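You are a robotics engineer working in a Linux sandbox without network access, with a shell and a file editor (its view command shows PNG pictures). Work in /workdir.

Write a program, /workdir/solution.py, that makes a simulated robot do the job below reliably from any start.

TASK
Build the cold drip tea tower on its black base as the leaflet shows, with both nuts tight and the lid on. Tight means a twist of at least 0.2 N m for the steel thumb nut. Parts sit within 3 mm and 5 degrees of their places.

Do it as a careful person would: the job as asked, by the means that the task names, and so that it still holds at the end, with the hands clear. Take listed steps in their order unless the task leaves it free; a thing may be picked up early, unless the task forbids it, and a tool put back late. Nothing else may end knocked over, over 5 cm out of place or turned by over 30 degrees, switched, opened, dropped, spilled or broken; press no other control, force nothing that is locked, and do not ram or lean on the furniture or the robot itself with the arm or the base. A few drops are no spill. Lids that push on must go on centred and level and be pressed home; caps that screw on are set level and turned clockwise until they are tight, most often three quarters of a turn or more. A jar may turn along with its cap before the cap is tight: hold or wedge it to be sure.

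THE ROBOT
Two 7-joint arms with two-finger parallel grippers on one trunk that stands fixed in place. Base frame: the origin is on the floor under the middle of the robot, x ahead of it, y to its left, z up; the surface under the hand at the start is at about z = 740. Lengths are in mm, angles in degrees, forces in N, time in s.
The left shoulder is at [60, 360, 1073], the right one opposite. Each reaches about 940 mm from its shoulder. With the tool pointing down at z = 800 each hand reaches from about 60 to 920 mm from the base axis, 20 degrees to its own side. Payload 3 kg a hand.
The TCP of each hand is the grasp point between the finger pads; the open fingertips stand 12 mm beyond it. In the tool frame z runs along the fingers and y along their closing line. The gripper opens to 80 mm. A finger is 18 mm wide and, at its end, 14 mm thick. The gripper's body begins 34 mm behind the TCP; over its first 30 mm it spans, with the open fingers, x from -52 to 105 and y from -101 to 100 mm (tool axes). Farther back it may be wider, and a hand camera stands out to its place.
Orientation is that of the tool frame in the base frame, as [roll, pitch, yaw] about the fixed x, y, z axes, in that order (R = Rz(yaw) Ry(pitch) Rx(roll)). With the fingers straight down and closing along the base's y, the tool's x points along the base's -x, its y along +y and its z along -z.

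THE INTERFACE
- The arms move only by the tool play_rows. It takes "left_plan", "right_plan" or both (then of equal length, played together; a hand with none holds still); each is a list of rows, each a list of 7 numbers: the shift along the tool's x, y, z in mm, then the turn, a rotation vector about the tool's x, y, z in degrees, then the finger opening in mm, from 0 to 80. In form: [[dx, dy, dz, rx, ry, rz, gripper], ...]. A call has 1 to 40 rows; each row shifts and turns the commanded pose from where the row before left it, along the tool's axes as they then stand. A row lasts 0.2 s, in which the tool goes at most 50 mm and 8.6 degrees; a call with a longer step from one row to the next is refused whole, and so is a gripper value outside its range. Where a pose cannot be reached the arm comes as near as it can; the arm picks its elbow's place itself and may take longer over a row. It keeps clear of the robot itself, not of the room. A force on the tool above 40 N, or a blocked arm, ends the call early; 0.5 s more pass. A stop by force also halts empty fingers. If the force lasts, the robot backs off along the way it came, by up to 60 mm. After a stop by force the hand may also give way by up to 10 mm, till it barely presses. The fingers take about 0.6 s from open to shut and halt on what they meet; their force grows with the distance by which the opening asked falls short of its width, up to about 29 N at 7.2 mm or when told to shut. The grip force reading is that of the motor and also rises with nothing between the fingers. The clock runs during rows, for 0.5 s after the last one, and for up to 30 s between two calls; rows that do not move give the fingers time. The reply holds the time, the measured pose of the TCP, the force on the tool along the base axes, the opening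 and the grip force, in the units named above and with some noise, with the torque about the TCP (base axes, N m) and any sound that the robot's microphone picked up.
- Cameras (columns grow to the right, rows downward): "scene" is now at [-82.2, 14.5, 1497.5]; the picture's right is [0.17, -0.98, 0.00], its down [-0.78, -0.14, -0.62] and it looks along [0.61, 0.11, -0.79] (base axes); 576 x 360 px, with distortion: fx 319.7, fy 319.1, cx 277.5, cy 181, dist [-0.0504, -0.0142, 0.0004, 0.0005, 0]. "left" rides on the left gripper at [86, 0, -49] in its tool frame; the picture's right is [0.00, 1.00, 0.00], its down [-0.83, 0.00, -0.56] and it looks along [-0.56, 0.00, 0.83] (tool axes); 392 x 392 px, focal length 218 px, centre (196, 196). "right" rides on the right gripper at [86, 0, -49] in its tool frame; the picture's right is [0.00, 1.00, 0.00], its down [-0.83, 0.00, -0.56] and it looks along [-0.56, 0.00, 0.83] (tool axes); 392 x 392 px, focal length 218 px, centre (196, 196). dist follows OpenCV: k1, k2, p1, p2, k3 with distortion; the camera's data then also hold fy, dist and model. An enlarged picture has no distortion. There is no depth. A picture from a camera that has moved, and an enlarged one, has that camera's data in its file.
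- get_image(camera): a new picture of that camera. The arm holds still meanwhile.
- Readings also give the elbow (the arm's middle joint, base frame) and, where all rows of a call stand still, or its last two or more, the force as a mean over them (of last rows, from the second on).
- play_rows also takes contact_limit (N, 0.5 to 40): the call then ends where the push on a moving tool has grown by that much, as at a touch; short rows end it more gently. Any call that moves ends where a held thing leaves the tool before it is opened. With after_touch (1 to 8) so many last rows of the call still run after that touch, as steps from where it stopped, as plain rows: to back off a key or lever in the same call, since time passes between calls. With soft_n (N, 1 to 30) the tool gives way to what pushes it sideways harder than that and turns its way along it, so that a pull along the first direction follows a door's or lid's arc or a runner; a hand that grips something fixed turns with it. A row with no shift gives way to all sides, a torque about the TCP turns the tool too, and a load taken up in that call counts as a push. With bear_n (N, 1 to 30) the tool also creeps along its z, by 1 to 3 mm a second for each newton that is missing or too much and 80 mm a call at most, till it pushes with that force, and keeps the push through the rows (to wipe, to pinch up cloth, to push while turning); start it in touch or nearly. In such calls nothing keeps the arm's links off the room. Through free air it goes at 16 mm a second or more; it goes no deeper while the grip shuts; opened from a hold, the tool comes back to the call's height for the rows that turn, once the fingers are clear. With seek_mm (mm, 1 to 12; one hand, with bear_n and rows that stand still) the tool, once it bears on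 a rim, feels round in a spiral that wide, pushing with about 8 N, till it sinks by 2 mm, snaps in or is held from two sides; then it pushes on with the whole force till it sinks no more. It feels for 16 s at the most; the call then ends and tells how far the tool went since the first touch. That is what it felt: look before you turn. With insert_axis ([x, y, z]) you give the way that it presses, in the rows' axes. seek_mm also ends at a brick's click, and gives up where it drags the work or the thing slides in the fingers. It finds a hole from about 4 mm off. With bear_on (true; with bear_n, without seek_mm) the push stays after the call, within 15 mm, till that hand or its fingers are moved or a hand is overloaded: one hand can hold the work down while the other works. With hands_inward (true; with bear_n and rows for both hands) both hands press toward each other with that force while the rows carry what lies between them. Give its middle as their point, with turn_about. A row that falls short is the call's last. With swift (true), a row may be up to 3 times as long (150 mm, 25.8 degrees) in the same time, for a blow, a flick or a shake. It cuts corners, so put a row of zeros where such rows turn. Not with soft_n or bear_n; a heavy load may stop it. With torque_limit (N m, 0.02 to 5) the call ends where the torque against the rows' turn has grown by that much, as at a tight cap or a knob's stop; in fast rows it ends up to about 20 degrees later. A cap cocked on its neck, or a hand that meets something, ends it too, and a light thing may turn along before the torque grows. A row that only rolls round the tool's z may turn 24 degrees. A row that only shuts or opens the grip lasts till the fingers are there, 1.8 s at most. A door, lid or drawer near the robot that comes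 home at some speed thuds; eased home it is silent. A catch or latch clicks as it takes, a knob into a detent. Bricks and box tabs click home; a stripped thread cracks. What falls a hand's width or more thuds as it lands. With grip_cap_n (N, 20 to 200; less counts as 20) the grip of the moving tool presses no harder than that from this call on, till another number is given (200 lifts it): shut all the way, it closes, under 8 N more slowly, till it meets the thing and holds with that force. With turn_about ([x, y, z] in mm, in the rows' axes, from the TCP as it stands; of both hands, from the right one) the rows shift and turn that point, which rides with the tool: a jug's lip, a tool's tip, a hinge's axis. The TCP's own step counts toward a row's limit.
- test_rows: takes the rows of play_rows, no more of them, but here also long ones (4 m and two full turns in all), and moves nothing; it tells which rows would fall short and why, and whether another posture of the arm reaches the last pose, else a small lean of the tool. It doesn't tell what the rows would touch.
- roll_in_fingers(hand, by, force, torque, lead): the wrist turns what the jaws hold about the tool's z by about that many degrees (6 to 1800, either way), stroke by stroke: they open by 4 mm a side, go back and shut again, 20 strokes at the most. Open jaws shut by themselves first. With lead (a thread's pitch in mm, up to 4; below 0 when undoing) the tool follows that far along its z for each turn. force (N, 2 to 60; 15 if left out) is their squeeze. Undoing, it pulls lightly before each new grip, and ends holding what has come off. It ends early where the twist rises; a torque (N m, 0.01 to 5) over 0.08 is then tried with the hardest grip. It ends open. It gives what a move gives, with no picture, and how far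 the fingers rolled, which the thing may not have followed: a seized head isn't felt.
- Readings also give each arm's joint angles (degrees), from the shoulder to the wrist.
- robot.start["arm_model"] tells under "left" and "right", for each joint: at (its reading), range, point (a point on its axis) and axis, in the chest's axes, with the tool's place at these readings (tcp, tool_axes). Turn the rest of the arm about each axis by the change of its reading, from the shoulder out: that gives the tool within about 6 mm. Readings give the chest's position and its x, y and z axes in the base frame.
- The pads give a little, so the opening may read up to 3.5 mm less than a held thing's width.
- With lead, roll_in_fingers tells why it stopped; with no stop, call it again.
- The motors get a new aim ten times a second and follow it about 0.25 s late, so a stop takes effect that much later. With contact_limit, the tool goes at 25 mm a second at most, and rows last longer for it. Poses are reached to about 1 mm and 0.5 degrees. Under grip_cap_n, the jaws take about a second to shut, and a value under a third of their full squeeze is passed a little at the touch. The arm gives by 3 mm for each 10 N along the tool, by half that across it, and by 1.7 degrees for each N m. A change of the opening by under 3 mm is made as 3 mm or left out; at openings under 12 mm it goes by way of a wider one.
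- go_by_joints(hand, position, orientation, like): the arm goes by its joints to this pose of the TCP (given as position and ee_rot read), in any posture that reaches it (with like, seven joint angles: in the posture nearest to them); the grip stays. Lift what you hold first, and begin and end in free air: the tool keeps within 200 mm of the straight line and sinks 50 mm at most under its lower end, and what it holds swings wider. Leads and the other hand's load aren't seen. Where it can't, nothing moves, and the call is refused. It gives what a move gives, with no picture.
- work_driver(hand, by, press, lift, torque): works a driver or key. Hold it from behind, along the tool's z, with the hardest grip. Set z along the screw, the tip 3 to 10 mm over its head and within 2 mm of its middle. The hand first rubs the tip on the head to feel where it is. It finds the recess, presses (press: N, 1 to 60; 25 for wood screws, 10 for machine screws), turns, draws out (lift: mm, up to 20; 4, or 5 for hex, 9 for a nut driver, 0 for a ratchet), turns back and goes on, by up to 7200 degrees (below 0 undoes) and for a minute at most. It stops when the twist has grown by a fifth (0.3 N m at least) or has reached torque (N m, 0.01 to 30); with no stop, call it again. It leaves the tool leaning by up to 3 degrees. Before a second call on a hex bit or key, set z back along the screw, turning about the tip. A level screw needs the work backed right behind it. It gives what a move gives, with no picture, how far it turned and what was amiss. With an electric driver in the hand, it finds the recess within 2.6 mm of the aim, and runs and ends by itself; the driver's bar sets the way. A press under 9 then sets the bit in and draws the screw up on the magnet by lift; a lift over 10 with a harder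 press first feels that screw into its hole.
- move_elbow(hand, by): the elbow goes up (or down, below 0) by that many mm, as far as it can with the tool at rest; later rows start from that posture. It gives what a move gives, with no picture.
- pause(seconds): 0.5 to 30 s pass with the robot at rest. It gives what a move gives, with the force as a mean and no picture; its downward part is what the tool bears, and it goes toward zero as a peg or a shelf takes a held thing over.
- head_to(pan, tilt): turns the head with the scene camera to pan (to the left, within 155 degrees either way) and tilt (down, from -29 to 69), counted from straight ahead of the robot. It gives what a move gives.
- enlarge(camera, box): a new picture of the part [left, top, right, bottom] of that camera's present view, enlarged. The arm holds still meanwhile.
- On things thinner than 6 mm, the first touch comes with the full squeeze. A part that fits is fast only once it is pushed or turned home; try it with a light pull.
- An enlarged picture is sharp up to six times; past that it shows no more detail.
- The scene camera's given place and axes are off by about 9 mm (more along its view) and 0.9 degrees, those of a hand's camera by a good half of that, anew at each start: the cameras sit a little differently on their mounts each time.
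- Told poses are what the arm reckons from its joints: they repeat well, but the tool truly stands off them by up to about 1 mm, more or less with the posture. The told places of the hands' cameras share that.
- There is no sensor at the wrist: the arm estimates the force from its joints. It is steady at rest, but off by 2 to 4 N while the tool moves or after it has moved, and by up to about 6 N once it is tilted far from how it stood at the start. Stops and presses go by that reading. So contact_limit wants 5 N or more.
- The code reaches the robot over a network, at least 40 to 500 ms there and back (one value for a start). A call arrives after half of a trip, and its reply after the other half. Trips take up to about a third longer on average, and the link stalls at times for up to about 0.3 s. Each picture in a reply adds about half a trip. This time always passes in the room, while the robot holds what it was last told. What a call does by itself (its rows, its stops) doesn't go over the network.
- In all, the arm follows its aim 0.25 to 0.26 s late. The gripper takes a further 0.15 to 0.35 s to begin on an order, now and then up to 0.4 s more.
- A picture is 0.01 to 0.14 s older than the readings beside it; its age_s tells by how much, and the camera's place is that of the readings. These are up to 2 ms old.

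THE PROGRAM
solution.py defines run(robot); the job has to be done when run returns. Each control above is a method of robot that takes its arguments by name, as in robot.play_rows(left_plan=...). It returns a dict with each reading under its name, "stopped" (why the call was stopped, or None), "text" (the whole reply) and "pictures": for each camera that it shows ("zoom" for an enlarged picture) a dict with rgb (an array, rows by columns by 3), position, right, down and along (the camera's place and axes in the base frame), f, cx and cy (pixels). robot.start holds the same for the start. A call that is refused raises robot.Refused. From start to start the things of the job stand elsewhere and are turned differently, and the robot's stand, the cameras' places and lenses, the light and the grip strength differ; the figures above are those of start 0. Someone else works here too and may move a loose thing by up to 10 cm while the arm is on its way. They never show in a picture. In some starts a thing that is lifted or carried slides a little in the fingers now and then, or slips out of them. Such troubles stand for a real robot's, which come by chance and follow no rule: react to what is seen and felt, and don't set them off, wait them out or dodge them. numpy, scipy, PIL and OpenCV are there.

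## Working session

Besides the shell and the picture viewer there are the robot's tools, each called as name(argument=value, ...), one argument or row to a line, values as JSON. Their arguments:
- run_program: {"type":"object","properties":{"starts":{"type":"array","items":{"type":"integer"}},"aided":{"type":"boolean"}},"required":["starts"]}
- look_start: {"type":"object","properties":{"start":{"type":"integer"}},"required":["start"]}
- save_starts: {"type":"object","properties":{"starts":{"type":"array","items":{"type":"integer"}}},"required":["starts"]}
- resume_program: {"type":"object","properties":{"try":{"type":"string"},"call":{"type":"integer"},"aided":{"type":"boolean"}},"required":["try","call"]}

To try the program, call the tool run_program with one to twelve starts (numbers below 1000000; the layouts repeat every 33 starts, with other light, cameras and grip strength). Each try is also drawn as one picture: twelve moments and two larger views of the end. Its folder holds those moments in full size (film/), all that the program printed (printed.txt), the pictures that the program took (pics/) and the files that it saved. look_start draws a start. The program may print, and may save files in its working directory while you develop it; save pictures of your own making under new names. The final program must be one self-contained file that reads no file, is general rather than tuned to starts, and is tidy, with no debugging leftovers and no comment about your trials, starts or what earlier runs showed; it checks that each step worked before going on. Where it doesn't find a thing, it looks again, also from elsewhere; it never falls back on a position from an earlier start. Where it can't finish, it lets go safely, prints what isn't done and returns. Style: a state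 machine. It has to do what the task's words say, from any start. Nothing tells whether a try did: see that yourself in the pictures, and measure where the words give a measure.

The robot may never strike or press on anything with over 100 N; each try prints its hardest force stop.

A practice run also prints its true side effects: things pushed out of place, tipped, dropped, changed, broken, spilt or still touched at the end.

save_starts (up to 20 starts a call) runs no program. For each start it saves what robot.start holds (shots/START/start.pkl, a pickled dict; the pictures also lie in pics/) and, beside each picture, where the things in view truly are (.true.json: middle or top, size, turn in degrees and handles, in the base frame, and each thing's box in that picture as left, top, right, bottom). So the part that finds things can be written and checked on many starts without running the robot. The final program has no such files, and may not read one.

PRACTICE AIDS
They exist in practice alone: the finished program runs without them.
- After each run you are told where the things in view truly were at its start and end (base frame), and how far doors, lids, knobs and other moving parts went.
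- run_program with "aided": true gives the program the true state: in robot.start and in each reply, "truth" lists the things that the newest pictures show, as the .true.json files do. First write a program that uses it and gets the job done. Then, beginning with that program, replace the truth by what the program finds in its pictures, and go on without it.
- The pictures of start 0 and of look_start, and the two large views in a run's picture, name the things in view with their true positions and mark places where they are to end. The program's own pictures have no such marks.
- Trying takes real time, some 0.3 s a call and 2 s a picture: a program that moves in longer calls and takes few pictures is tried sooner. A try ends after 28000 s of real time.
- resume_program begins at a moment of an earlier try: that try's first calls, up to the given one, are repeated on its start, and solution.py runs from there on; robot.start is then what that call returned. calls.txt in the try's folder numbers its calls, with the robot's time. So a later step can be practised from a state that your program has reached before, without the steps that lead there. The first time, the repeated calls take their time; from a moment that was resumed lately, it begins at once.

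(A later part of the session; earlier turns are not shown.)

```bash
cd /workdir && cat src/e_scene.py src/f_planner.py
```

```text
# ---------------------------------------------------------------------------------------------
# The things on the table
# ---------------------------------------------------------------------------------------------

# A part goes into its support at x along it.  Its foot meets the support at the height "entry"
# and comes to rest at the height "seat", where it is pressed with "press" N.  The fingertips
# have to stay over the height "rim".  Heights are counted from the support's foot.
Step = namedtuple("Step", "part support x entry seat press rim", defaults=(TOUCH, 0.0))
NUT_SEAT = UPPER_SHOULDER + SHELF_THICKNESS
STEPS = (
    Step("flask", "base", 0.0, RING_TOP, PLATE_TOP),
    Step("dark shelf", "base", 0.0, UPPER_SHOULDER, LOWER_SHOULDER),
    Step("green glass", "dark shelf", 0.0, SHELF_THICKNESS, SHELF_THICKNESS - SPIGOT),
    Step("sieve", "green glass", 0.0, GREEN_HEIGHT, GREEN_FLOOR, rim=GREEN_HEIGHT),
    Step("pale shelf", "base", 0.0, POST_TOP, UPPER_SHOULDER),
    Step("first nut", "base", -POST_X, POST_TOP, NUT_SEAT),
    Step("second nut", "base", POST_X, POST_TOP, NUT_SEAT),
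    Step("blue glass", "pale shelf", 0.0, SHELF_THICKNESS, SHELF_THICKNESS - SPIGOT),
    Step("lid", "blue glass", 0.0, BLUE_HEIGHT, BLUE_HEIGHT - LID_PLUG, press=12.0),
)
# The plainest parts are looked for first, so that the others cannot be mistaken for them.
SEARCH_ORDER = ("blue glass", "green glass", "flask", "pale shelf", "dark shelf", "lid", "sieve",
                "first nut", "second nut")
WORK_AREA = ((170, -520), (1040, 560))
SEEN = 0.5                  # the least match of a thing that counts as seen


class Scene:
    """Where the things are thought to be."""

    def __init__(self):
        self.places = {}            # the pose of each thing that has been found and is not held
        self.built = []             # the parts that are in the tower and have been checked
        self.table = None           # the outline of the table top
        self.disturbed = False      # whether parts may have fallen over
        self.mistakes = []          # points where the next part was not, though it had seemed so

    def body(self, name):
        return Body(SHAPES[name], self.places[name])

    def bodies(self, *left_out):
        return [self.body(name) for name in self.places if name not in left_out]

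    def tower(self):
        return [self.body(name) for name in ["base", *self.built]]

    def over_base(self, point, margin=0.0):
        return (abs(apply(inverse(self.places["base"]), point)[:2]) < np.add((90, 60), margin)).all()

    def tower_top(self):
        return corners_of(*(body for body in self.bodies() if self.over_base(body.pose[:3, 3])))[:, 2].max()

    def seat(self, step, height=None):
        """A part's pose in the middle of its support, or at a height over it."""
        return self.places[step.support] @ frame((step.x, 0, step.seat if height is None else height))

    def place(self, step):
        """The point where a part's foot belongs, however its support sits in the tower."""
        return np.r_[apply(self.places["base"], (step.x, 0, 0))[:2], self.seat(step)[2, 3]]

    def in_seat(self, step, pose):
        """Whether a part at that pose has entered its seat."""
        foot = inverse(self.seat(step, step.entry)) @ pose
        return length(foot[:2, 3]) < 4 and step.seat - step.entry - 4 < foot[2, 3] < -2 and lean(foot) < 10

    def put(self, name, pose):
        """Notes a thing's pose; the whole tower goes along with any of its parts."""
        old = self.places.get(name, pose)
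        pose = SHAPES[name].aligned(pose, old)
        if name == "base" or name in self.built:
            turn = bearing(pose[:3, 0]) - bearing(old[:3, 0]) if SHAPES[name].symmetry == 180 else 0.0
            change = frame((*pose[:2, 3], 0), turn) @ frame((*-old[:2, 3], 0))
            for member in {"base", *self.built} & set(self.places):
                self.places[member] = change @ self.places[member]
        if name not in self.places or name not in ("base", *self.built):
            self.places[name] = pose

    def target(self, name):
        """The shape by which a thing is measured, and the bodies that may hide it."""
        if name == "base":
            return Tower(self.tower()), self.bodies("base", *self.built)
        return SHAPES[name], self.bodies(name)

    def accept(self, name, views, fits, held=()):
        """Notes the fit that matches best, if it matches well enough, and tells whether it does."""
        shape, others = self.target(name)
        bodies = [Body(shape, fit.pose) for fit in fits]
        matches = np.array([fit.quality for fit in fits])
        for index in np.flatnonzero(matches > SEEN - 0.2):
            matches[index] += 0.2 * colour_match(views, bodies[index], [*others, *held])
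            if shape.colour == "edge":      # steel mirrors the table, which blurs its outline
                matches[index] += 0.15 * bareness(views, bodies[index], [*others, *held])
        if matches.max(initial=0) < SEEN:
            return False
        # Of two outlines that both match, the longer one explains more of the picture.
        sizes = [np.mean([len(outline_of(body, view.eye, [])[0]) for view in views]) for body in bodies]
        self.put(name, fits[np.argmax((matches - SEEN) * sizes)].pose)
        return True

    def find_table(self, views):
        chart = Chart(views, self.bodies(), cell=8.0)
        seen = cv2.morphologyEx(np.uint8(chart.layer("table", 0) > 0.5), cv2.MORPH_OPEN, np.ones((5, 5)))
        things = [body.pose[:2, 3] for body in self.bodies()]
        self.table = cv2.convexHull(np.float32([*chart.cells[seen > 0], *things]))

    def on_table(self, point, margin):
        return cv2.pointPolygonTest(self.table, (float(point[0]), float(point[1])), True) > margin

    def find_leaflet(self, views):
        others = self.bodies("leaflet")
        for rough in Chart(views, others, cell=4.0).candidates(SHAPES["leaflet"], 1):
            if rough.quality > 0.4:
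                leaflet = Body(SHAPES["leaflet"], rough.pose)
                self.places["leaflet"] = measure(views, leaflet, others, reach=45.0, turn=7.0).pose

    def find(self, name, views, around=None, fallen=False, reach=150.0):
        """Looks for a thing on the table, everywhere or around a point, standing or also fallen."""
        shape, others = self.target(name)
        low, high = WORK_AREA if around is None else (around[:2] - reach - 120, around[:2] + reach + 120)
        allowed = None if around is None else lambda cells: length(cells - around[:2]) < reach
        chart = Chart(views, others, low, high)
        standing = [(measure(views, Body(shape, rough.pose), others, reach=9.0), rough.quality)
                    for rough in chart.candidates(shape, 5, allowed)]
        standing = [(fit.quality + colours, fit) for fit, colours in standing if fit.quality > SEEN - 0.15]
        fits = [max(standing, key=lambda entry: entry[0])[1]] if standing else []
        for point in chart.blobs(shape, 10 if shape.colour == "edge" else 3, allowed) if fallen else ():
            fits += measure_fallen(views, shape, point, others) if self.on_table(point, -10) else []
        return self.accept(name, views, [fit for fit in fits if all(
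            length(apply(fit.pose, shape.middle) - mistake) > 12 for mistake in self.mistakes)])

    def find_all(self, step, views):
        """Looks for every thing whose place is not known, and tells whether all of them are known now."""
        if self.disturbed:
            self.locate("base", views)
            for name in self.review(views):
                del self.places[name]
        if "leaflet" not in self.places:
            self.find_leaflet(views)
        for name in SEARCH_ORDER:
            if name not in self.places:
                self.find(name, views, fallen=self.disturbed)
        if self.disturbed and step.part not in self.places and not self.find_in_tower(step, views):
            self.find_on_top(step.part, views)
        self.find_table(views)
        return len(self.places) == len(SHAPES)

    def find_on_top(self, name, views):
        """Looks for a part on the base plate and on the shelves."""
        shape, others = self.target(name)
        boards = [body for body in others if body.shape.symmetry == 180]
        tops = [apply(board.pose, board.shape.boxes[0][1] * UP) for board in boards]
        return any(self.accept(name, views, measure_fallen(views, shape, top, others, 84.0)) for top in tops)

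    def find_in_tower(self, step, views):
        """Looks for a part in its seat, or caught on the way into it."""
        shape, others = self.target(step.part)
        seated = measure(views, Body(shape, self.seat(step)), others, 3.0, 2.0)
        offsets = grid(span(3, 1.5), span(3, 1.5), np.arange(0, step.entry - step.seat + 4, 1.5))
        rough = next(search(views, shape, [seated.pose], offsets, others, 1.5))
        slack = resting_slack(shape, rough, side=1.0, height=3.0, tilt=3.0)
        caught = refine(views, Body(shape, rough), others, slack)
        return self.accept(step.part, views, [caught if caught.quality > seated.quality + 0.1 else seated])

    def confirm(self, name, views, held=()):
        """Measures a thing where it is thought to be, and tells whether it is there."""
        shape, others = self.target(name)
        fit = measure(views, Body(shape, self.places[name]), [*others, *held], 12.0)
        return self.accept(name, views, [fit], held)

    def inspect(self, name, views):
        """Decides anew in which way a part rests where it is."""
        (shape, others), pose = self.target(name), self.places[name]
        point = np.r_[apply(pose, shape.middle)[:2], lowest(pose, shape.corners)]
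        fits = [measure(views, self.body(name), others), *measure_fallen(views, shape, point, others, 18.0)]
        return self.accept(name, views, fits)

    def locate(self, name, views, held=()):
        """Measures a thing; if it has been moved, looks around for it."""
        return self.confirm(name, views, held) or self.find(name, views, self.places[name][:3, 3])

    def review(self, views, held=()):
        """Locates the parts for later steps that the pictures show well, and names those that are gone."""
        gone = []
        for name in (step.part for step in STEPS[len(self.built) + 1:] if step.part in self.places):
            known = self.body(name)
            if shown(views, known, [*self.bodies(name), *held]):
                doubt = min(length(view.eye - known.pose[:3, 3]) for view in views) / 30
                if not self.locate(name, views, held):
                    gone.append(name)
                elif length(corners_of(self.body(name)) - corners_of(known)).max() < doubt:
                    self.places[name] = known.pose
        return gone

    def adjust(self, name, views, held):
        """Corrects a thing's pose by what little of it the pictures show; tells whether it is there."""
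        body = self.body(name)
        slack = resting_slack(*body, side=0.8, height=0.2, turn=0.15)
        fit = refine(views, body, [*self.bodies(name), *held], slack, (1.6, 1.1, 0.7))
        if fit.quality > 0.4:
            self.put(name, fit.pose)
        return fit.quality > 0.4
# ---------------------------------------------------------------------------------------------
# Grips, and the choice among them
# ---------------------------------------------------------------------------------------------

# pose is the tool's in the part's frame; seats tells whether the part can go into the tower so.
# Slanted fingers may stay short of that pose, and take a far part with their tips.
# A rough grip is not square to the part, which may turn as the fingers shut.
Grip = namedtuple("Grip", "pose width opening cost seats short rough", defaults=(False, 0.0, False))
# lift is the way from the pose back to where the hand is free.
Pick = namedtuple("Pick", "arm grip pose lift merit")
# tool is the tool's pose for letting go of a part, and pose the part's after that.
Rest = namedtuple("Rest", "tool pose lift useful")

HOVER = 100.0
MOST_TILT = 51.0
TIP_GAP = 2.5               # between the fingertips and what a part rests on


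def far_grips(pose, width, opening):
    return [Grip(pose, width, opening, 8 + short, short=short) for short in (6, 12, 17, 21)
            if short < 11 + width / 5]


def round_grips(height, slanted_height, width, opening):
    """Grips on a standing round part; slanted ones reach farther."""
    grips = [Grip(tool_pose((0, 0, height), 0), width, opening, 0, True)]
    for tilt in (-15, 15, -22, 22, -30, 30, -38, 38, -45, 45):
        grips.append(Grip(tool_pose((0, 0, slanted_height), 0, tilt), width, opening, abs(tilt) / 6))
    grips.append(Grip(tool_pose((0, 0, slanted_height), 0, -22), width, opening, 14, short=6))
    return grips + far_grips(tool_pose((0, 0, slanted_height), 0, -47), width, opening)


def shelf_grips(hole, low):
    """Grips on a shelf.  If it sits low, the hand passes the posts only with a finger in its hole."""
    inner = np.sqrt(hole ** 2 - 9 ** 2)
    grips = [Grip(tool_pose((0, y, 14.5), 0), 29 - inner, 43 - inner, 20 * (not low), True)
             for y in (-(29 + inner) / 2, (29 + inner) / 2)]
    for x, tilt in itertools.product((0, -30, 30, -60, 60), (0, -18, 18, -33, 33)):
        cost = abs(tilt) / 6 + abs(x) / 15
        grips.append(Grip(tool_pose((x, 0, 15 + 2 * bool(tilt)), 0, tilt), 58, 80, cost, not (low or cost)))
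    for tilt in (0, -12, 12, -22, 22):
        inner = np.sqrt(hole ** 2 - (9 + abs(tilt) / 14) ** 2)
        pose = tool_pose(((82 + inner) / 2, -tilt / 12, 16.5), 90, tilt)
        grips.append(Grip(pose, 82 - inner, 80, 8 + abs(tilt) / 3))
    return grips


STANDING_GRIPS = {
    "flask": round_grips(48, 46, 56, 76),
    "dark shelf": shelf_grips(19, low=True),
    "green glass": round_grips(64, 70, 52, 76),
    "sieve": round_grips(57, 53, 14, 40),
    "pale shelf": shelf_grips(16, low=False),
    "first nut": round_grips(16, 17, 25, 48),
    "second nut": round_grips(16, 17, 25, 48),
    "blue glass": round_grips(80, 86, 58, 80),
    "lid": round_grips(28, 29, 18, 44),
}
# For fallen parts: the grip's height on the axis where the fingers lean against it by 45, 90
# and 135 degrees, the width there, and the opening.
FALLEN_GRIPS = {
    "flask": ((44, 28, 16), 56, 76),
    "green glass": ((64, 50, 28), 52, 74),
    "sieve": ((49, 49, 49), 14, 40),
    "first nut": ((15, 10, 6), 25, 48),
    "second nut": ((15, 10, 6), 25, 48),
    "blue glass": ((82, 55, 29), 58, 80),
    "lid": ((10, 10, 8), 59, 80),
}


def grips_for(name, pose):
    if not posture(pose):
        return STANDING_GRIPS[name]
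    (heights, width, opening), grips = FALLEN_GRIPS[name], []
    for slant, side in itertools.product((0, -15, 15, -30, 30, -38, 38, -45, 45, -50, 50), (-1, 1)):
        tilt = wrapped(side * (lean(pose) + slant))
        tool = tool_pose((0, 0, np.interp(abs(tilt), (45, 90, 135), heights)), 0, tilt)
        grips.append(Grip(tool, width, opening, abs(slant) / 6))
        grips += far_grips(tool, width, opening)[:3] if abs(slant) == 45 else []
    return grips


def rough_grips(name, pose):
    """Grips from any side on a part that lies; they only serve to bring it to a better spot."""
    shape, grips = SHAPES[name], []
    middle = apply(pose, shape.middle)
    for yaw, tilt in itertools.product(range(0, 360, 15), (0, -25, 25, 45)) if posture(pose) == 1 else ():
        tool = inverse(pose) @ tool_pose(middle, yaw, tilt)
        local = apply(inverse(tool), shape.corners)
        width = np.ptp(local[:, 1])
        if width < 75:
            tool = tool @ frame((0, local[:, 1].min() + width / 2, 0))
            grips += [Grip(tool, width, min(80, width + 14), abs(tilt) / 6 + short, short=short, rough=True)
                      for short in ((0, 12) if tilt == 45 else (0,))]
    return grips


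def workable(tools):
    """Which of the tool poses point down enough, with a closing line that is level enough."""
    return (tools[..., 2, 2] < -np.cos(np.radians(MOST_TILT))) & (abs(tools[..., 2, 1]) < 0.45)


def ways_to_rest(shape, grip_pose, opening):
    """For a part held so: pairs of the tool's pose at letting go and the part's, most upright first.

    They are counted from a point of the table.  The part may be let go a little tipped.
    """
    ways = []
    for rest in shape.leans:
        for share, side in itertools.product((0, 0.5, -0.5, 1, -1), (1, -1) if 0 < rest < 180 else (1,)):
            tool = shape.resting(side * rest + share * shape.steady) @ grip_pose
            short = max(0.0, 1.5 - lowest(tool, finger_shape(round(opening)).corners))
            if workable(tool) and short < 4 and lowest(tool, PALM.corners) + short > 3.5:
                ways.append((shifted(tool, short * UP), shape.resting(side * rest)))
            if not shape.steady:
                break
    return ways


def way_back(pick, load):
    """The way to rest in which a part lies as it did before it was picked."""
    pose = pick.pose @ load.pose
    back = inverse(frame((*apply(pose, load.shape.middle)[:2], lowest(pose, load.shape.corners))))
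    return back @ pick.pose, back @ pose


def best_pose(arm, poses, cloud, opening, lift):
    """Of some tool poses that are come at from above, the index of the roomiest, and its merit."""
    ways = np.linspace(0, lift, int(lift / 35) + 2)
    joints, ease = arm.chain.solve(backed(poses[:, None], ways).reshape(-1, 4, 4))
    joints, ease = joints.reshape(len(poses), -1, 7), ease.reshape(len(poses), -1).min(1)

    def merit_of(index, count):
        gap = arm.chain.gaps(joints[index, :count], cloud, opening).min() if ease[index] >= 0 else 0.0
        return 12 * np.log(min(gap, 40) / 3) + 6 * np.log(min(ease[index] + 1, 40)) if gap > 2.5 else -np.inf

    # The whole way down is checked only for those that are best at its end.
    merits, checked = [merit_of(index, 1) for index in range(len(poses))], set()
    while (best := int(np.argmax(merits))) not in checked:
        merits[best] = merit_of(best, len(ways))
        checked.add(best)
    return best, merits[best]


# The wrist's twist, the hand's height, and the direction in which the camera then sees the base.
BASE_VIEWS = ((0, 1130, 0, 0), (-70, 1070, 0.5, -0.3), (-30, 1070, -0.5, -0.3), (30, 1050, 0, -0.45),
              (90, 1070, 0.5, -0.3), (125, 1070, -0.5, -0.3))


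class Planner:
    """Chooses hands, grips and places."""

    def __init__(self, scene, arms):
        self.scene, self.arms = scene, arms
        self.failed = []            # the picks with which the next part could not be taken

    def cloud(self, arm, *left_out):
        """What that arm has to keep clear of while the other is stowed."""
        return np.vstack([cloud_of(self.scene.bodies(*left_out))]
                         + [other.stowed for other in self.arms if other is not arm])

    def cloud_at_seat(self, arm, step):
        return self.cloud(arm, step.part, *[step.support] * bool(step.rim))

    def lift(self, point):
        """How far the hand has to rise from a part that rests at the point till it is free."""
        return max(HOVER, (self.scene.tower_top() + 30 - point[2]) * self.scene.over_base(point, 125))

    def views_of_base(self, arm):
        """Tool poses that show the base from several sides and distances."""
        middle, cloud, found = self.scene.places["base"][:3, 3] + 105 * UP, self.cloud(arm), []
        outwards = bearing(middle - arm.chain.shoulder)
        for twist, height, aside, down in BASE_VIEWS:
            for share, tilt in itertools.product((1.0, 0.75, 0.5), (0, 10, 20)):
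                pose = tool_pose((0, 0, height), outwards + share * twist * arm.chain.sense, tilt)
                camera = pose @ CAMERA_MOUNT
                ray, way = camera[:3, :3] @ [aside * arm.chain.sense, down, 1], middle - camera[:3, 3]
                pose = shifted(pose, way - ray * way[2] / ray[2])
                joints, ease = arm.chain.solve(pose[None])
                if ease[0] > 8 and arm.chain.gaps(joints, cloud, 80)[0] > ROOM:
                    found.append(pose)
                    break
        return found

    def seating(self, arm, step, grip_pose, opening):
        """The best tool pose that seats the part held so, and its merit."""
        seat = self.scene.seat(step)
        poses = seat @ SHAPES[step.part].spins @ grip_pose
        lift = self.scene.tower_top() + 30 - seat[2, 3]
        index, merit = best_pose(arm, poses, self.cloud_at_seat(arm, step), opening, lift)
        return poses[index], merit

    def seaters(self, step):
        """The pairs of arm and grip that can seat the part, each with its merit."""
        merits = [(arm, grip, self.seating(arm, step, grip.pose, grip.width + 6)[1])
                  for arm in self.arms for grip in STANDING_GRIPS[step.part] if grip.seats]
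        return [entry for entry in merits if np.isfinite(entry[2])]

    def picks(self, step, pose, choices):
        """The ways to take the part at that pose, best first; a choice is an arm, a grip and a merit."""
        shape, found = SHAPES[step.part], []
        level = lowest(pose, shape.corners)
        lift = self.lift(np.r_[pose[:2, 3], level])
        if step.rim and self.scene.in_seat(step, pose):
            level = self.scene.seat(step, step.rim)[2, 3] - TIP_GAP / 2
            clouds = {arm: self.cloud_at_seat(arm, step) for arm in self.arms}
        else:
            clouds = {arm: self.cloud(arm, step.part) for arm in self.arms}
        for arm, grip, bonus in choices:
            tools = pose @ shape.spins @ grip.pose
            tools = shifted(tools, -grip.short * unit(tools[:, :3, 2] * [1, 1, 0]))
            deep = np.maximum(0, level + TIP_GAP - lowest(tools, finger_shape(round(grip.opening)).corners))
            tools = backed(tools, deep / way_out(tools)[:, 2].clip(0.1))[workable(tools) & (deep < 10)]
            for failed in (pick.pose for pick in self.failed if pick.arm is arm):
                tools, bonus = tools[abs((tools - failed) * [40, 40, 40, 1]).max((1, 2)) > 15], bonus - 15
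            if len(tools):
                index, merit = best_pose(arm, tools, clouds[arm], grip.opening, lift)
                merit += bonus - grip.cost - 20 * abs(tools[index, 2, 1]) - 50 * arm.camera.dazzled
                found += [Pick(arm, grip, tools[index], lift, merit)] if np.isfinite(merit) else []
        return sorted(found, key=lambda pick: -pick.merit)

    def useful_picks(self, step, pose, seaters):
        """The picks that get a standing part into the tower, or a fallen one more upright."""
        if not posture(pose):
            return self.picks(step, pose, seaters)
        choices = []
        for grip in grips_for(step.part, pose):
            ways = ways_to_rest(SHAPES[step.part], grip.pose, grip.opening)
            if ways and posture(ways[0][1]) < posture(pose):
                choices += [(arm, grip, 0.0) for arm in self.arms]
        return self.picks(step, pose, choices)

    def spots(self, name):
        """Poses on the table with room around them for the part, the best first."""
        shape, cloud = SHAPES[name], cloud_of(self.scene.bodies(name))
        level, found = np.column_stack([cloud[:, :2], np.full(len(cloud), TABLE + 5)]), []
        yaws = np.arange(0, 180, 30) if shape.symmetry == 180 else [0]
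        for x, y, yaw in grid(np.arange(280, 820, 35), np.arange(-420, 420, 35), yaws):
            pose = frame((x, y, TABLE), yaw)
            room = length(level - pose[:3, 3]).min() - shape.radius
            if shape.symmetry == 180 and -55 < room < 70:
                room = shape.distance(apply(inverse(pose), level)).min()
            if room > 22 and self.scene.on_table((x, y), 90):
                found.append((apart(pose, self.scene.places["base"])[0] / 10 - min(room, 70), pose))
        return [pose for _, pose in sorted(found, key=lambda entry: entry[0])]

    def relay(self, step, pick, load, seaters):
        """Where to set a held part down, as upright as can be, so that it can go on from there."""
        arm, opening, spots = pick.arm, pick.grip.opening, self.spots(step.part)[:90]
        cloud, best, most = self.cloud(arm, step.part), None, -np.inf
        ways = ways_to_rest(load.shape, inverse(load.pose), opening)
        for tool, resting in [way_back(pick, load)] if pick.grip.rough else ways:
            good = tried = 0
            for spot in spots:
                placings, lift = spot @ load.shape.spins, self.lift(spot[:3, 3])
                index, merit = best_pose(arm, placings @ tool, cloud, opening, lift)
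                if np.isfinite(merit):
                    onward = self.useful_picks(step, placings[index] @ resting, seaters)
                    good, tried = good + bool(onward), tried + 1
                    merit += onward[0].merit - good if onward else -1000
                    rest = Rest(placings[index] @ tool, placings[index] @ resting, lift, bool(onward))
                    best, most = (rest, merit) if merit > most else (best, most)
                if good == 8 or tried == 24:
                    break
            if good:
                break
        return best

    def detours(self, step, pose, useful):
        """Picks for setting a part down elsewhere, each with the worst posture that is worth it."""
        for pick in useful[:6]:
            yield pick, posture(pose) - 1
        for grips in (grips_for, rough_grips):
            choices = itertools.product(self.arms, grips(step.part, pose), [0.0])
            for pick in self.picks(step, pose, choices)[:6]:
                yield pick, posture(pose)

    def choose(self, step):
        """How to take the part, and whether it can go straight into the tower."""
        shape, pose, seaters = *self.scene.body(step.part), self.seaters(step)
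        if not seaters:
            raise Trouble("neither hand has room to put the part into the tower")
        useful = self.useful_picks(step, pose, seaters)
        if useful and not posture(pose):
            return useful[0], True
        for pick, worst in self.detours(step, pose, useful):
            load = Body(shape, inverse(pick.pose) @ shape.aligned(pose, pick.pose))
            rest = self.relay(step, pick, load, seaters)
            if rest and rest.useful and posture(rest.pose) <= worst:
                return pick, False
        self.failed.clear()
        raise Trouble("neither hand can get at the part")
```

```bash
cd /workdir && cat src/d_arm.py; cat dev/hooks.py
```

```text
# ---------------------------------------------------------------------------------------------
# The arms
# ---------------------------------------------------------------------------------------------

CAMERA_MOUNT = frame((86.0, 0.0, -49.2), yaw=90.0, roll=-34.17)
CAMERA_FOCAL, CAMERA_SIZE = 218.3, 392
ELBOW_STRAIGHT = 27.0
TOUCH = 6.0                 # the force, in N, that counts as a touch
ROOM = 22.0                 # the gap that a travelling arm keeps where it can
SELF_MARGIN = 30.0
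# Spheres that cover the forearm: how far back from the wrist, how far aside, and the radius.
FOREARM = ((0, -8, 50), (0, 25, 50), (0, 60, 51), (0, 92, 50), (45, 92, 48), (90, 85, 46), (135, 70, 48),
           (175, 40, 58), (215, 15, 62), (255, 0, 62), (300, 0, 62), (345, 0, 62))

Leg = namedtuple("Leg", "stops gap")


class Chain:
    """An arm's joints: which poses it reaches, and where its links then are."""

    def __init__(self, start, side):
        model = start["arm_model"][side]
        chest = pose_of(start["chest position"], np.transpose(start["chest axes"]))
        self.points = apply(chest, model["point"])
        self.axes = unit(np.array(model["axis"]) @ chest[:3, :3].T)
        self.tool = chest @ pose_of(model["tcp"], np.transpose(model["tool_axes"]))
        self.at, self.limits = np.array(model["at"]), np.array(model["range"], float)
        self.limits[3, 0] = ELBOW_STRAIGHT + 3
        self.shoulder, self.sense = self.points[0], np.sign(self.axes[0, 2])
        self.middle_twist = -self.sense * self.limits[6].mean()

    def forward(self, joints):
        """The tool's poses, and each joint's point and axis."""
        turn, shift = np.tile(np.eye(3), (len(joints), 1, 1)), np.zeros((len(joints), 3))
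        points, axes = [], []
        for point, axis, angle in zip(self.points, self.axes, (joints - self.at).T):
            points.append(turn @ point + shift)
            axes.append(turn @ axis)
            turn = turn @ rotation(angle[:, None] * axis)
            shift = points[-1] - turn @ point
        return pose_of(shift, turn) @ self.tool, np.stack(points, 1), np.stack(axes, 1)

    def coordinates(self, poses):
        """Tool poses as bearing, radius and height from the shoulder, wrist twist and two leans."""
        offset = poses[:, :3, 3] - self.shoulder
        azimuth = np.degrees(np.arctan2(offset[:, 1], offset[:, 0]))
        turn = poses[:, :3, :3] @ POINTING_DOWN[:3, :3].T
        leans = unit(np.cross(turn[:, 2], UP)) * np.degrees(np.arccos(np.clip(turn[:, 2, 2:], -1, 1)))
        level = turn @ rotation(-leans)
        yaw = np.degrees(np.arctan2(level[:, 1, 0], level[:, 0, 0]))
        twist = self.middle_twist + wrapped(yaw - azimuth - self.middle_twist)
        return np.column_stack([azimuth, length(offset[:, :2]), poses[:, 2, 3], twist, leans[:, :2]])

    def poses(self, coordinates):
        azimuth, radius, z, twist, lean_x, lean_y = np.transpose(coordinates)
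        x = self.shoulder[0] + radius * np.cos(np.radians(azimuth))
        y = self.shoulder[1] + radius * np.sin(np.radians(azimuth))
        turn = rotation((azimuth + twist)[:, None] * UP) @ rotation(np.column_stack([lean_x, lean_y, 0 * z]))
        return pose_of(np.column_stack([x, y, z]), turn @ POINTING_DOWN[:3, :3])

    def between(self, first, last, pace):
        """Tool poses, one for each row, that lead from one pose to another and come to rest."""
        start, end = self.coordinates(np.array([first, last]))
        change = end - start
        way = length(np.array([np.radians(change[0]) * max(start[1], end[1]), change[1], change[2]]))
        turn = abs(change[0] + change[3]) + length(change[4:])
        count = int(1.5 * max(way / pace, turn / 8)) + 1
        time = np.minimum(np.arange(1, count + 2)[:, None] / count, 1)
        return self.poses(start + time ** 2 * (3 - 2 * time) * change)

    def solve(self, poses):
        """Joint angles with the elbow up, and how far they are from their limits (below 0: beyond)."""
        coordinates, free = self.coordinates(poses), [0, 1, 3, 4, 5, 6]
        joints = np.tile([0.0, 10.0, 0.0, 110.0, 0.0, 60.0, 0.0], (len(poses), 1))
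        joints[:, 0], joints[:, 6] = self.sense * coordinates[:, 0], -self.sense * coordinates[:, 3]
        for _ in range(16):
            tools, points, axes = self.forward(joints)
            turn = rotation_vector(poses[:, :3, :3] @ tools[:, :3, :3].transpose(0, 2, 1))
            error = np.hstack([poses[:, :3, 3] - tools[:, :3, 3], 200 * np.radians(turn)])
            change = np.concatenate([np.cross(axes, tools[:, None, :3, 3] - points), 200 * axes], 2)[:, free]
            normal = change @ change.transpose(0, 2, 1) + 20 * np.eye(6)
            step = np.degrees(np.linalg.solve(normal, change @ error[..., None])[..., 0])
            joints[:, free] += step / np.maximum(1, abs(step).max(1, keepdims=True) / 25)
            joints[:, 3] = np.maximum(joints[:, 3], ELBOW_STRAIGHT + 2)
        ease = np.minimum(joints - self.limits[:, 0], self.limits[:, 1] - joints).min(1)
        return joints, np.where(length(error) < 1, ease, -length(error))

    def spheres(self, joints):
        """The tool's poses, and spheres (x, y, z, radius) that cover the arm from elbow to wrist."""
        tools, points, axes = self.forward(joints)
        elbow, wrist, inwards = points[:, 3], points[:, 4], self.sense * axes[:, 5]
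        forearm = unit(axes[:, 4] * np.sign(((elbow - wrist) * axes[:, 4]).sum(1, keepdims=True)))
        balls = [(wrist + back * forearm + aside * inwards, radius) for back, aside, radius in FOREARM]
        balls += [(elbow, 85)] + [(tools[:, :3, 3] - back * tools[:, :3, 2], 48) for back in (180, 210, 245)]
        balls.append(((balls[0][0] + balls[-2][0]) / 2, 48))
        balls = [np.column_stack([centre, np.full(len(centre), radius)]) for centre, radius in balls]
        return tools, np.stack(balls, 1)

    def cloud(self, joints):
        """The arm and its hand in one posture, with the margin by which the other arm keeps off."""
        tools, balls = self.spheres(joints[None])
        column = [[*self.shoulder - drop * UP, 125] for drop in range(-70, 350, 70)]
        return np.vstack([balls[0], cloud_of([Body(PALM, tools[0])]), column]) + [0, 0, 0, SELF_MARGIN]

    def gaps(self, joints, cloud, opening, load=None):
        """For each posture, the least gap to the cloud and, but for the fingers, to the table."""
        gaps = []
        for pose, balls in zip(*self.spheres(joints)):
            local = apply(inverse(pose), cloud[:, :3])
            near = length(local - [0, 0, -50]) < 220 + cloud[:, 3]
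            local, radii = local[near], cloud[near, 3]
            high = cloud[cloud[:, 2] + cloud[:, 3] > balls[:, 2].min() - 120]
            found = [lowest(pose, PALM.corners) - TABLE, PALM.distance(local) - radii,
                     finger_shape(round(opening)).distance(local) - radii,
                     length(high[:, None, :3] - balls[:, :3]) - high[:, 3:] - balls[:, 3]]
            if load:
                found += [load.shape.distance(apply(inverse(load.pose), local)) - radii,
                          lowest(pose, corners_of(load)) - TABLE]
            gaps.append(min(values.min(initial=60) for values in found))
        return np.array(gaps)


class Arm:
    """One arm with its gripper and its camera."""

    def __init__(self, robot, side):
        self.robot, self.side = robot, side
        self.chain, self.camera = Chain(robot.start, side), Camera()
        self.outwards = np.sign(self.chain.shoulder[1])
        self.home = tool_pose((340, 525 * self.outwards, 1220), 0)
        self.stowed = self.chain.cloud(self.chain.solve(self.home[None])[0][0])
        self.opening = 80.0         # the commanded opening
        self.load = None            # the held body, in the tool's frame
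        self.read(robot.start)
        self.aim = self.pose        # the commanded pose, from which rows are counted

    def read(self, reply):
        self.reply, self.stopped = reply, reply.get("stopped")
        self.pose = frame(reply[self.side + "_position"], *reply[self.side + "_ee_rot"][::-1])
        self.width = reply[self.side + "_gripper_width"]
        self.joints = np.array(reply[self.side + "_joint angles"])

    def check_load(self):
        if self.load and (self.width < self.opening + 3 or "left the tool" in (self.stopped or "")):
            self.load = None
            raise Trouble("the part has left the fingers")

    @property
    def held(self):
        """The held body where it now is."""
        return Body(self.load.shape, self.pose @ self.load.pose)

    def corners(self):
        """Of the hand and its load, in the tool's frame."""
        loads = [corners_of(self.load)] if self.load else []
        return np.vstack([PALM.corners, finger_shape(round(self.width)).corners, *loads])

    # ----- short moves, by rows

    def play(self, poses, **options):
        """Plays a row for each pose, and tells whether all of them ran."""
        for first in range(0, len(poses), 40):
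            rows, aim = [], self.aim
            for pose in poses[first:first + 40]:
                step, aim = inverse(aim) @ pose, pose
                rows.append(np.r_[step[:3, 3], rotation_vector(step[:3, :3]), self.opening].tolist())
            self.read(self.robot.play_rows(**{self.side + "_plan": rows}, **options))
            distance, angle = apart(aim, self.pose)
            self.aim = self.pose if self.stopped or distance > 3 or angle > 1 else aim
            self.check_load()
            if self.stopped or distance > 15 or angle > 5:
                return False
        return True

    def refresh(self):
        """Takes new readings; they tell whether the load is still there."""
        self.play([self.aim])

    def glide(self, goal, pace, **options):
        return self.play(self.chain.between(self.aim, goal, pace), **options)

    def go(self, goal, pace=40.0):
        if not self.glide(goal, pace):
            raise Trouble(f"the {self.side} arm was stopped ({self.stopped or 'out of reach'})")

    def rise(self, way, pace=25.0):
        self.go(shifted(self.aim, way * UP), pace)

    def steer(self, goal, point=(0, 0, 0), tolerance=0.4, tries=4):
        """Corrects the pose in small steps till a point that rides on the tool is where it belongs."""
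        for attempt in range(tries):
            error = apply(goal, point) - apply(self.pose, point)
            turn = rotation_vector(goal[:3, :3] @ self.pose[:3, :3].T)
            if length(error * [1, 1, 0.3]) < tolerance and length(turn) < 1.1 * tolerance:
                break
            gain = 0.9 if attempt == 0 and length(error) > 1.5 else 0.6
            axes = rotation(gain * turn * (length(turn) > 0.5 * tolerance)) @ self.aim[:3, :3]
            nearer = pose_of(apply(self.aim, point) + gain * error - axes @ point, axes)
            if not self.glide(nearer, 4.0, contact_limit=TOUCH):
                break

    def lower(self, stretches, limit=TOUCH, up=UP):
        """Goes down by stretches of (way, way in a row), and tells whether it touched something."""
        steps = [way / np.ceil(way / pace) for way, pace in stretches if way > 0
                 for _ in range(int(np.ceil(way / pace)))]
        return not self.play([shifted(self.aim, -way * up) for way in np.cumsum(steps)], contact_limit=limit)

    def feel_in(self):
        """Feels around under a light push till the load sinks on."""
        self.play([self.aim] * 2, bear_n=TOUCH, seek_mm=2.0)
        self.aim = self.pose

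    # ----- long moves, by the joints

    def leg(self, start, end, cloud, floor=0.0, first=None):
        """The stops between two sets of coordinates, and the least gap on the way through them."""
        change = abs(end - start)
        count = int(max(change[0] / 50, change[1:3].max() / 260, length(change[4:]) / 55)) + 2
        poses = self.chain.poses(np.linspace(start, end, count))
        joints, ease = self.chain.solve(poses)
        if first is not None:
            joints[0], ease[0] = first, 0
        if ease.min() < 0:
            return Leg([], -np.inf)
        path = np.vstack([np.linspace(a, b, int(max(abs(b - a) / [2, 2, 2, 2, 5, 5, 8])) + 2)
                          for a, b in zip(joints, joints[1:])])
        if lowest(self.chain.forward(path)[0], self.corners()).min() < floor:
            return Leg([], -np.inf)
        gaps = self.chain.gaps(path, cloud, self.width, self.load)
        # A leg out of a tight place is as good as it can be if it gets no tighter.
        gap = ROOM if not floor and gaps.min() > gaps[0] - 1 else gaps.min()
        return Leg(list(zip(poses, joints)), min(gap, ROOM))

    def exits(self, place, height, cloud, first=None):
        """The two best legs from a place up to a height, each with the coordinates of its end."""
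        ends = [(place[0], np.clip(place[1], 330, radius), height, place[3], *share * place[4:].round(1))
                for share, radius in itertools.product((1, 0), (900, 740, 620, 500))]
        legs = [(self.leg(place, end, cloud, first=first), end) for end in np.array([*dict.fromkeys(ends)])]
        return sorted((entry for entry in legs if entry[0].gap > 3), key=lambda entry: -entry[0].gap)[:2]

    def route(self, goal, cloud, floor):
        """The stops of the lowest way to the goal that is in reach and has room all along."""
        start, end = self.chain.coordinates(np.array([self.pose, goal]))
        best = Leg([], 3.0)
        for height in max(start[2], end[2]) + np.array([0, 40, 80, 130, 190, 260, 340]):
            exits = self.exits(start, height, cloud, self.joints), self.exits(end, height, cloud)
            for (up, over_start), (down, over_end) in itertools.product(*exits):
                over = self.leg(over_start, over_end, cloud, floor)
                gap = min(up.gap, over.gap, down.gap)
                if gap > best.gap:
                    best = Leg(up.stops[1:] + over.stops[1:] + down.stops[-2::-1], gap)
                if best.gap >= ROOM:
                    return best.stops
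        if not best.stops:
            raise Trouble(f"the {self.side} arm has no free way")
        return best.stops

    def travel(self, goal, cloud, floor):
        """Goes to the goal; on the level part of the way, hand and load stay over the floor."""
        for pose, joints in self.route(goal, cloud, floor):
            if max(apart(self.aim, pose)) > 1.5:
                self.swing(pose, joints)

    def swing(self, pose, joints, splits=3):
        """Goes to the pose by the joints; a way that the robot refuses is asked for in halves."""
        angles = Rotation.from_matrix(pose[:3, :3]).as_euler("xyz", degrees=True)
        try:
            self.read(self.robot.go_by_joints(hand=self.side, position=pose[:3, 3].tolist(),
                                              orientation=angles.tolist(), like=joints.tolist()))
        except self.robot.Refused:
            if not splits:
                raise
            halfway = (self.joints + joints) / 2
            self.swing(self.chain.forward(halfway[None])[0][0], halfway, splits - 1)
            self.swing(pose, joints, splits - 1)
            return
        arrived = not self.stopped and apart(self.pose, pose)[0] < 5
        self.aim = pose if arrived else self.pose
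        self.check_load()
        if not arrived:
            raise Trouble(f"the {self.side} arm was stopped on its way ({self.stopped})")

    # ----- the fingers and the camera

    def set_fingers(self, opening):
        self.opening = float(np.clip(opening, 0, 80))
        self.refresh()

    def take(self, load, grip):
        """Shuts the fingers on a body, and tells whether they hold it."""
        self.set_fingers(grip.width + 0.5)
        self.set_fingers(0 if grip.rough else grip.width - 12)
        held = self.width > 3 if grip.rough else -7 < self.width - grip.width < 3
        self.load = load if held else None
        return held

    def let_go(self, opening):
        self.load = None
        self.set_fingers(min(opening, self.width + 3.5))
        self.set_fingers(opening)

    def screw(self, torque, pitch):
        """Turns on what the fingers hold, and tells whether it has got that tight."""
        self.load = None
        self.read(self.robot.roll_in_fingers(hand=self.side, by=1800, force=15, torque=torque, lead=pitch))
        self.aim, self.opening = self.pose, self.width
        return "torque asked for" in (self.stopped or "")

    def unwind(self):
        """Rolls the hand where it is till its wrist is well inside its range."""
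        twist, sense = self.joints[6], np.sign(self.chain.axes[6] @ self.chain.tool[:3, 2])
        turn = sense * (np.clip(twist, *self.chain.limits[6] + [70, -70]) - twist)
        self.play([self.aim @ frame(yaw=yaw) for yaw in np.linspace(0, turn, int(abs(turn) / 7) + 2)[1:]])

    def frame_around(self, points):
        """The part of the camera's picture that just holds the points; None for all of it."""
        local = apply(inverse(self.pose @ CAMERA_MOUNT @ self.camera.mount), points)
        pixels = CAMERA_SIZE / 2 + CAMERA_FOCAL * local[:, :2] / np.maximum(local[:, 2:], 1)
        pixels = np.clip(pixels, 0, CAMERA_SIZE)
        side = int(np.clip(1.1 * np.ptp(pixels, axis=0).max() + 8, 66, CAMERA_SIZE))
        left, top = np.clip((pixels.min(0) + pixels.max(0) - side) / 2, 0, CAMERA_SIZE - side).astype(int)
        return (left, top, left + side, top + side) if side < 0.9 * CAMERA_SIZE else None

    def look(self, box=None):
        """A picture from the hand's camera, or of a part of its view."""
        if box is None:
            picture = self.robot.get_image(camera=self.side)["pictures"][self.side]
        else:
            picture = self.robot.enlarge(camera=self.side, box=[*map(int, box)])["pictures"]["zoom"]
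        view, expected = View(picture, self.camera), self.pose @ CAMERA_MOUNT
        self.camera.offsets.append(np.r_[view.told[:3, 3] - expected[:3, 3],
                                         rotation_vector(view.told[:3, :3] @ expected[:3, :3].T)])
        view.place()
        view.tool = view.nominal @ inverse(CAMERA_MOUNT)
        hand = (HOUSING, finger_shape(round(self.width)))
        view.riders = [Body(shape, inverse(CAMERA_MOUNT)) for shape in hand]
        return view

    def look_at(self, *bodies):
        return self.look(self.frame_around(corners_of(*bodies)))


# ============================ development hooks (not part of the final program) ================
import pickle as _pickle, time as _time, traceback as _tb, os as _os
from PIL import Image as _Image
np.set_printoptions(precision=2, suppress=True, linewidth=220)
_NAMES={'tea tower base':'base','amber tea flask':'flask','green leaf glass':'green glass','blue water glass':'blue glass','dark lower shelf':'dark shelf','pale upper shelf':'pale shelf','leaf sieve':'sieve','wooden tower lid':'lid','steel thumb nut':'nut','tea tower leaflet':'leaflet'}
class _D: last_print=None; state=''; t=0; calls=0; pics=0; builder=None; log=[]; truth=[]; n=0; last=None
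_LOG=open('log.txt','w'); _print=print
def _p(*a): _print(f'[{_D.t:6.1f} c{_D.calls}]',*a,file=_LOG,flush=True)
def print(*a):
    _p('PRINT',*a)
    if a!=_D.last_print: _print(*a)
    _D.last_print=a
class _Robot:
    def __init__(s,r): s._r=r; s.start=r.start; s.Refused=r.Refused
    def __getattr__(s,k):
        f=getattr(s._r,k)
        def g(**kw):
            try: res=f(**kw)
            except s._r.Refused as e:
                _p('REFUSED',k,e,{a:np.round(b,1) for a,b in kw.items() if a in('position','orientation','like')}); raise
            _D.calls+=1; _D.t=res.get('t',_D.t)
            if k in('get_image','enlarge'):
                _D.pics+=1
                if 'truth' in res: _D.truth=res['truth']
                return res
            _D.last=res
            side=kw.get('hand') or ('left' if 'left_plan' in kw else 'right')
            extra=[l for l in res['text'].split('\n') if l and not l.startswith(('stopped','t:','left_','right_','chest','head','left joints','right joints','truth'))]
            if k!='head_to' and (VERBOSE or extra or res['stopped']):
                rows=kw.get(side+'_plan')
                _p('   ',k if not rows else f'rows{len(rows)}',side[0],res[side+'_position'],res[side+'_ee_rot'],'F',res[side+'_wrist_force'],'M',res[side+'_moment'],'w',res[side+'_gripper_width'],'j',[int(round(j)) for j in res[side+'_joint angles']],(res['stopped'] or '').replace('the force on the tool changed by as much as was asked','TOUCH').split('; the commanded')[0],[e for e in extra if e not in _D.log] or '')
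                _D.log=[e for e in extra if 'so far' in e]
            return res
        return g
def _pose(p): return f'{p[:3,3]} yaw {bearing(p[:3,0]):.2f} lean {lean(p):.2f}'
def _overlay(view,bodies,others,tag):
    im=cv2.resize(view.rgb,None,fx=2,fy=2,interpolation=cv2.INTER_CUBIC).copy()
    for b in bodies:
        pts,_=view.outline(b,others)
        for u,v in view.project(pts)*2: cv2.circle(im,(int(u*8-4),int(v*8-4)),6,(255,0,255),-1,cv2.LINE_AA,3)
    _D.n+=1; _Image.fromarray(im).save(f'o{_D.n:03d}_{tag.replace(" ","_")}.jpg',quality=85)
def _name(shape): return next((n for n,s in SHAPES.items() if s is shape),'base' if isinstance(shape,Tower) else '?')
def _pack(v): return dict(rgb=v.rgb,told=v.told,focal=v.focal,centre=v.centre,nominal=v.nominal,mount=v.camera.mount,tints=list(v.camera.tints),tool=getattr(v,'tool',None),width=getattr(v,'width',80))
def _dump(kind,**kw):
    for k in ('views',):
        kw[k]=[_pack(v) for v in kw[k]]
    kw['places']=dict(_D.builder.scene.places); kw['built']=list(_D.builder.scene.built); kw['truth']=_D.truth
    _pickle.dump(kw,open(f'd{_D.n:03d}_{kind}.pkl','wb'))
def _true(name,pose):
    c=[t for t in _D.truth if _NAMES.get(t['name']) and _NAMES[t['name']] in name]
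    if not c: return ''
    mid=apply(pose,[0,0,SHAPES[name].corners[:,2].max()/2])
    t=min(c,key=lambda t:length(np.array(t['centre'])-mid))
    return f"| truth-est {np.array(t['centre'])-mid} yaw {t['yaw']} tilt {t.get('tilt')}"
def _wrap(owner,name,after):
    f=getattr(owner,name) if not isinstance(owner,dict) else owner[name]
    def g(*a,**k):
        r=f(*a,**k); after(r,*a,**k); return r
    if isinstance(owner,dict): owner[name]=g
    else: setattr(owner,name,g)
_G=globals()
def _a_look(r,arm,*a,**k): r.width=arm.width
_wrap(Arm,'look',_a_look)
def _a_held(r,view,load):
    n=_name(load.shape); d=r.pose@inverse(load.pose)
    _p('  held',n,f'q {r.quality:.2f} foot {r.pose[:3,3]} moved {r.pose[:3,3]-load.pose[:3,3]} turn {rotation_vector(d[:3,:3])}',_true(n,view.tool@r.pose))
    _overlay(view,[Body(load.shape,view.tool@r.pose)],[],'held_'+n); _dump('held',views=[view],name=n,prior=load.pose,fit=tuple(r))
_wrap(_G,'measure_held',_a_held)
_accept=Scene.accept
def _acc(s,name,views,fits,held=()):
    old=s.places.get(name); shape,others=s.target(name); before=dict(s.places)
    r=_accept(s,name,views,fits,held)
    if not fits: _p('  accept',name,'no fits'); return r
    best=max(fits,key=lambda f:f.quality); pose=s.places[name] if r and name not in s.built else best.pose
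    caller=__import__('sys')._getframe(1).f_code.co_name
    if caller!='confirm' or name==(_D.builder.steps[0].part if _D.builder.steps else '') or name=='base' or not r or apart(old,pose)[0]>2:
        _p('  accept',caller,name,r,'q',np.array(sorted([f.quality for f in fits])[::-1][:4]),f'col {colour_match(views,Body(shape,best.pose),[*others,*held]):.2f}',_pose(pose),'moved',pose[:3,3]-old[:3,3] if old is not None else '',_true(name,pose))
        v=(clearest(views,Body(shape,pose),others,1) or views)[0]
        _overlay(v,[Body(shape,pose)],[*others,*held],caller+'_'+name)
        if len(views)==1: _dump('measure',views=views,name=name,prior=old,fit=tuple(best),before=before,held=[(_name(o.shape),o.pose) for o in held])
    return r
Scene.accept=_acc
_adjust=Scene.adjust
def _adj(s,name,views,held):
    old=s.places[name]; r=_adjust(s,name,views,held); new=s.places[name]
    _p('  adjust',name,r,_pose(new),'moved',new[:3,3]-old[:3,3],_true(name,new)); _overlay(views[0],[s.body(name)],s.bodies(name)+held,'adjust_'+name)
    return r
Scene.adjust=_adj
def _a_table(r,s,views):
    _D.n+=1; _dump('survey',views=views)
    if 'leaflet' in s.places: _p('  leaflet',_pose(s.places['leaflet']),_true('leaflet',s.places['leaflet']))
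_wrap(Scene,'find_table',_a_table)
def _a_cal(r,camera,sightings,base): _p('  calibrate',len(sightings),_pose(r[0]),f'miss {r[1]:.2f}',camera.mount[:3,3],rotation_vector(camera.mount[:3,:3]))
_wrap(_G,'calibrate',_a_cal)
def _a_sight(r,view,*a):
    if r[0].quality<0.75: _p('  sight_base q',round(r[0].quality,2)); _overlay(view,[Body(SHAPES['base'],r[0].pose)],[],'sight')
_wrap(_G,'sight_base',_a_sight)
def _a_choose(r,pl,step):
    pick=r[0]; j,ease=pick.arm.chain.solve(pick.pose[None]); gaps=pick.arm.chain.gaps(j,pl.cloud(pick.arm,step.part),pick.grip.opening)
    _p('  choose',step.part,pick.arm.side,'direct' if r[1] else 'RELAY',f'w {pick.grip.width:.0f} tilt {180-lean(pick.pose):.0f} gap {gaps[0]:.0f} ease {ease[0]:.0f}',pick.pose[:3,3],f'part lean {lean(pl.scene.places[step.part]):.0f}')
_wrap(Planner,'choose',_a_choose)
def _where(b):
    if not b.arm.load or b.step.support not in b.scene.places: return ''
    rel=inverse(b.scene.seat(b.step))@b.arm.held.pose
    return f"foot {b.foot_height():.1f} (entry {b.step.entry} seat {b.step.seat}) off {rel[:2,3]} lean {lean(rel):.1f} yaw {wrapped(bearing(rel[:3,0]),180):.1f}"
def _a_steer(r,arm,goal,point=(0,0,0),*a,**k): _p('  steer err',apply(goal,point)-apply(arm.pose,point),rotation_vector(goal[:3,:3]@arm.pose[:3,:3].T))
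_wrap(Arm,'steer',_a_steer)
def _a_lower(r,arm,*a,**k): _p('  lower','TOUCH' if r else 'free',_where(_D.builder) if _D.state in('align','insert','settle') else '')
_wrap(Arm,'lower',_a_lower)
def _a_feel(r,arm): _p('  FEEL_IN',_where(_D.builder),arm.stopped)
_wrap(Arm,'feel_in',_a_feel)
def _a_intower(r,s,step,views):
    if r:
        p=s.places[step.part]; _p('  in tower',step.part,'off place',p[:3,3]-s.place(step),f'lean {lean(p):.1f}')
_wrap(Scene,'find_in_tower',_a_intower)
def _a_route(r,arm,goal,cloud,floor): _p('  route',arm.side,len(r),'top',round(max(p[2,3] for p,_ in r)))
if VERBOSE: _wrap(Arm,'route',_a_route)
_rng=np.random.default_rng()
if DROP and DROP[0].startswith('rand'): DROP=list(_rng.choice(['flask','dark','green','sieve','pale','first','second','blue','lid'],int(DROP[0][4:]),replace=False,p=np.array([3,1,3,3,1,2,2,3,3])/21))
def _drop(b):
    "practice: lets the part slip, as the robot's own troubles do"
    arm=b.arm; key=b.step.part.split()[0]
    if key in DROP and arm.load:
        DROP.remove(key); tilt=_rng.uniform(-DROP_TILT,DROP_TILT)
        arm.glide(shifted(arm.aim@frame(pitch=tilt),_rng.uniform(0,60)*UP),30)
        print('INJECTED DROP',key,f'tilt {tilt:.0f}')
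        w=arm.opening; row=lambda o:[0,0,0,0,0,0,o]
        b.robot.play_rows(**{arm.side+'_plan':[row(min(80,w+30))]*3}); b.robot.play_rows(**{arm.side+'_plan':[row(w)]*3})
def _a_lift(r,b):
    if r in(State.CARRY,State.SET_DOWN): _drop(b)
_wrap(Builder,'lift',_a_lift)
def _state(name):
    f=getattr(Builder,name)
    def g(b):
        _D.state=name; _p('STATE',name,b.steps[0].part if b.steps else '',f'cpu {_time.process_time():.0f} pics {_D.pics}')
        if name in('carry','insert','tighten','choose','release','recover','survey','grasp','set_down','check'): _save(b,name)
        if (name,b.steps[0].part if b.steps else '')==STOP_AT: raise SystemExit
        return f(b)
    setattr(Builder,name,g)
def _save(b,state):
    d=dict(state=state,places=b.scene.places,built=b.scene.built,table=b.scene.table,steps=[tuple(s) for s in b.steps],direct=b.direct,tight=b.tight,count=dict(b.count),disturbed=b.scene.disturbed,arm=b.arm and b.arm.side,
      pick=b.pick and (tuple(b.pick.grip),b.pick.pose,b.pick.lift),
      arms=[dict(aim=a.aim,opening=a.opening,load=a.load and (_name(a.load.shape),a.load.pose),mount=a.camera.mount,offsets=a.camera.offsets,tints=a.camera.tints) for a in b.arms])
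    _pickle.dump(d,open(f's{_D.calls:04d}_{state}.pkl','wb'))
def _restore(b,d):
    b.scene.places,b.scene.built,b.scene.table=d['places'],d['built'],d['table']
    b.steps=[s for s in STEPS if s.part in [t[0] for t in d['steps']]]; b.direct,b.tight,b.count,b.scene.disturbed=d['direct'],d['tight'],Counter(d['count']),d['disturbed']
    for a,e in zip(b.arms,d['arms']):
        a.aim,a.opening=e['aim'],e['opening']; a.load=e['load'] and Body(SHAPES[e['load'][0]],e['load'][1])
        a.camera.mount,a.camera.offsets,a.camera.tints=e['mount'],e['offsets'],e['tints']
        if a.side==d['arm']: b.arm=a
    if d['pick']: b.pick=Pick(b.arm,Grip(*d['pick'][0]),d['pick'][1],d['pick'][2],0)
    return State(d['state'])
for _s in State:
    if _s is not State.DONE: _state(_s.value)
def run(robot):
    r=_Robot(robot)
    if RESUME:
        d=_pickle.loads(RESUME); st=dict(d['start']); st.update({k:v for k,v in robot.start.items() if k!='arm_model'})
        if 'left_position' not in robot.start: st.update(r.pause(seconds=0.5))
        r.start=st
    b=_D.builder=Builder(r)
    try:
        if RESUME:
            first=_restore(b,d); b.park=lambda: first
        if 'experiment' in _G: experiment(b)
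        else: b.run()
    except SystemExit: pass
    except Exception: _tb.print_exc(file=__import__('sys').stdout)
    _p('END',f'cpu {_time.process_time():.0f} pics {_D.pics}'); _print(f'calls {_D.calls} pics {_D.pics} t {_D.t:.0f} cpu {_time.process_time():.0f}')
```

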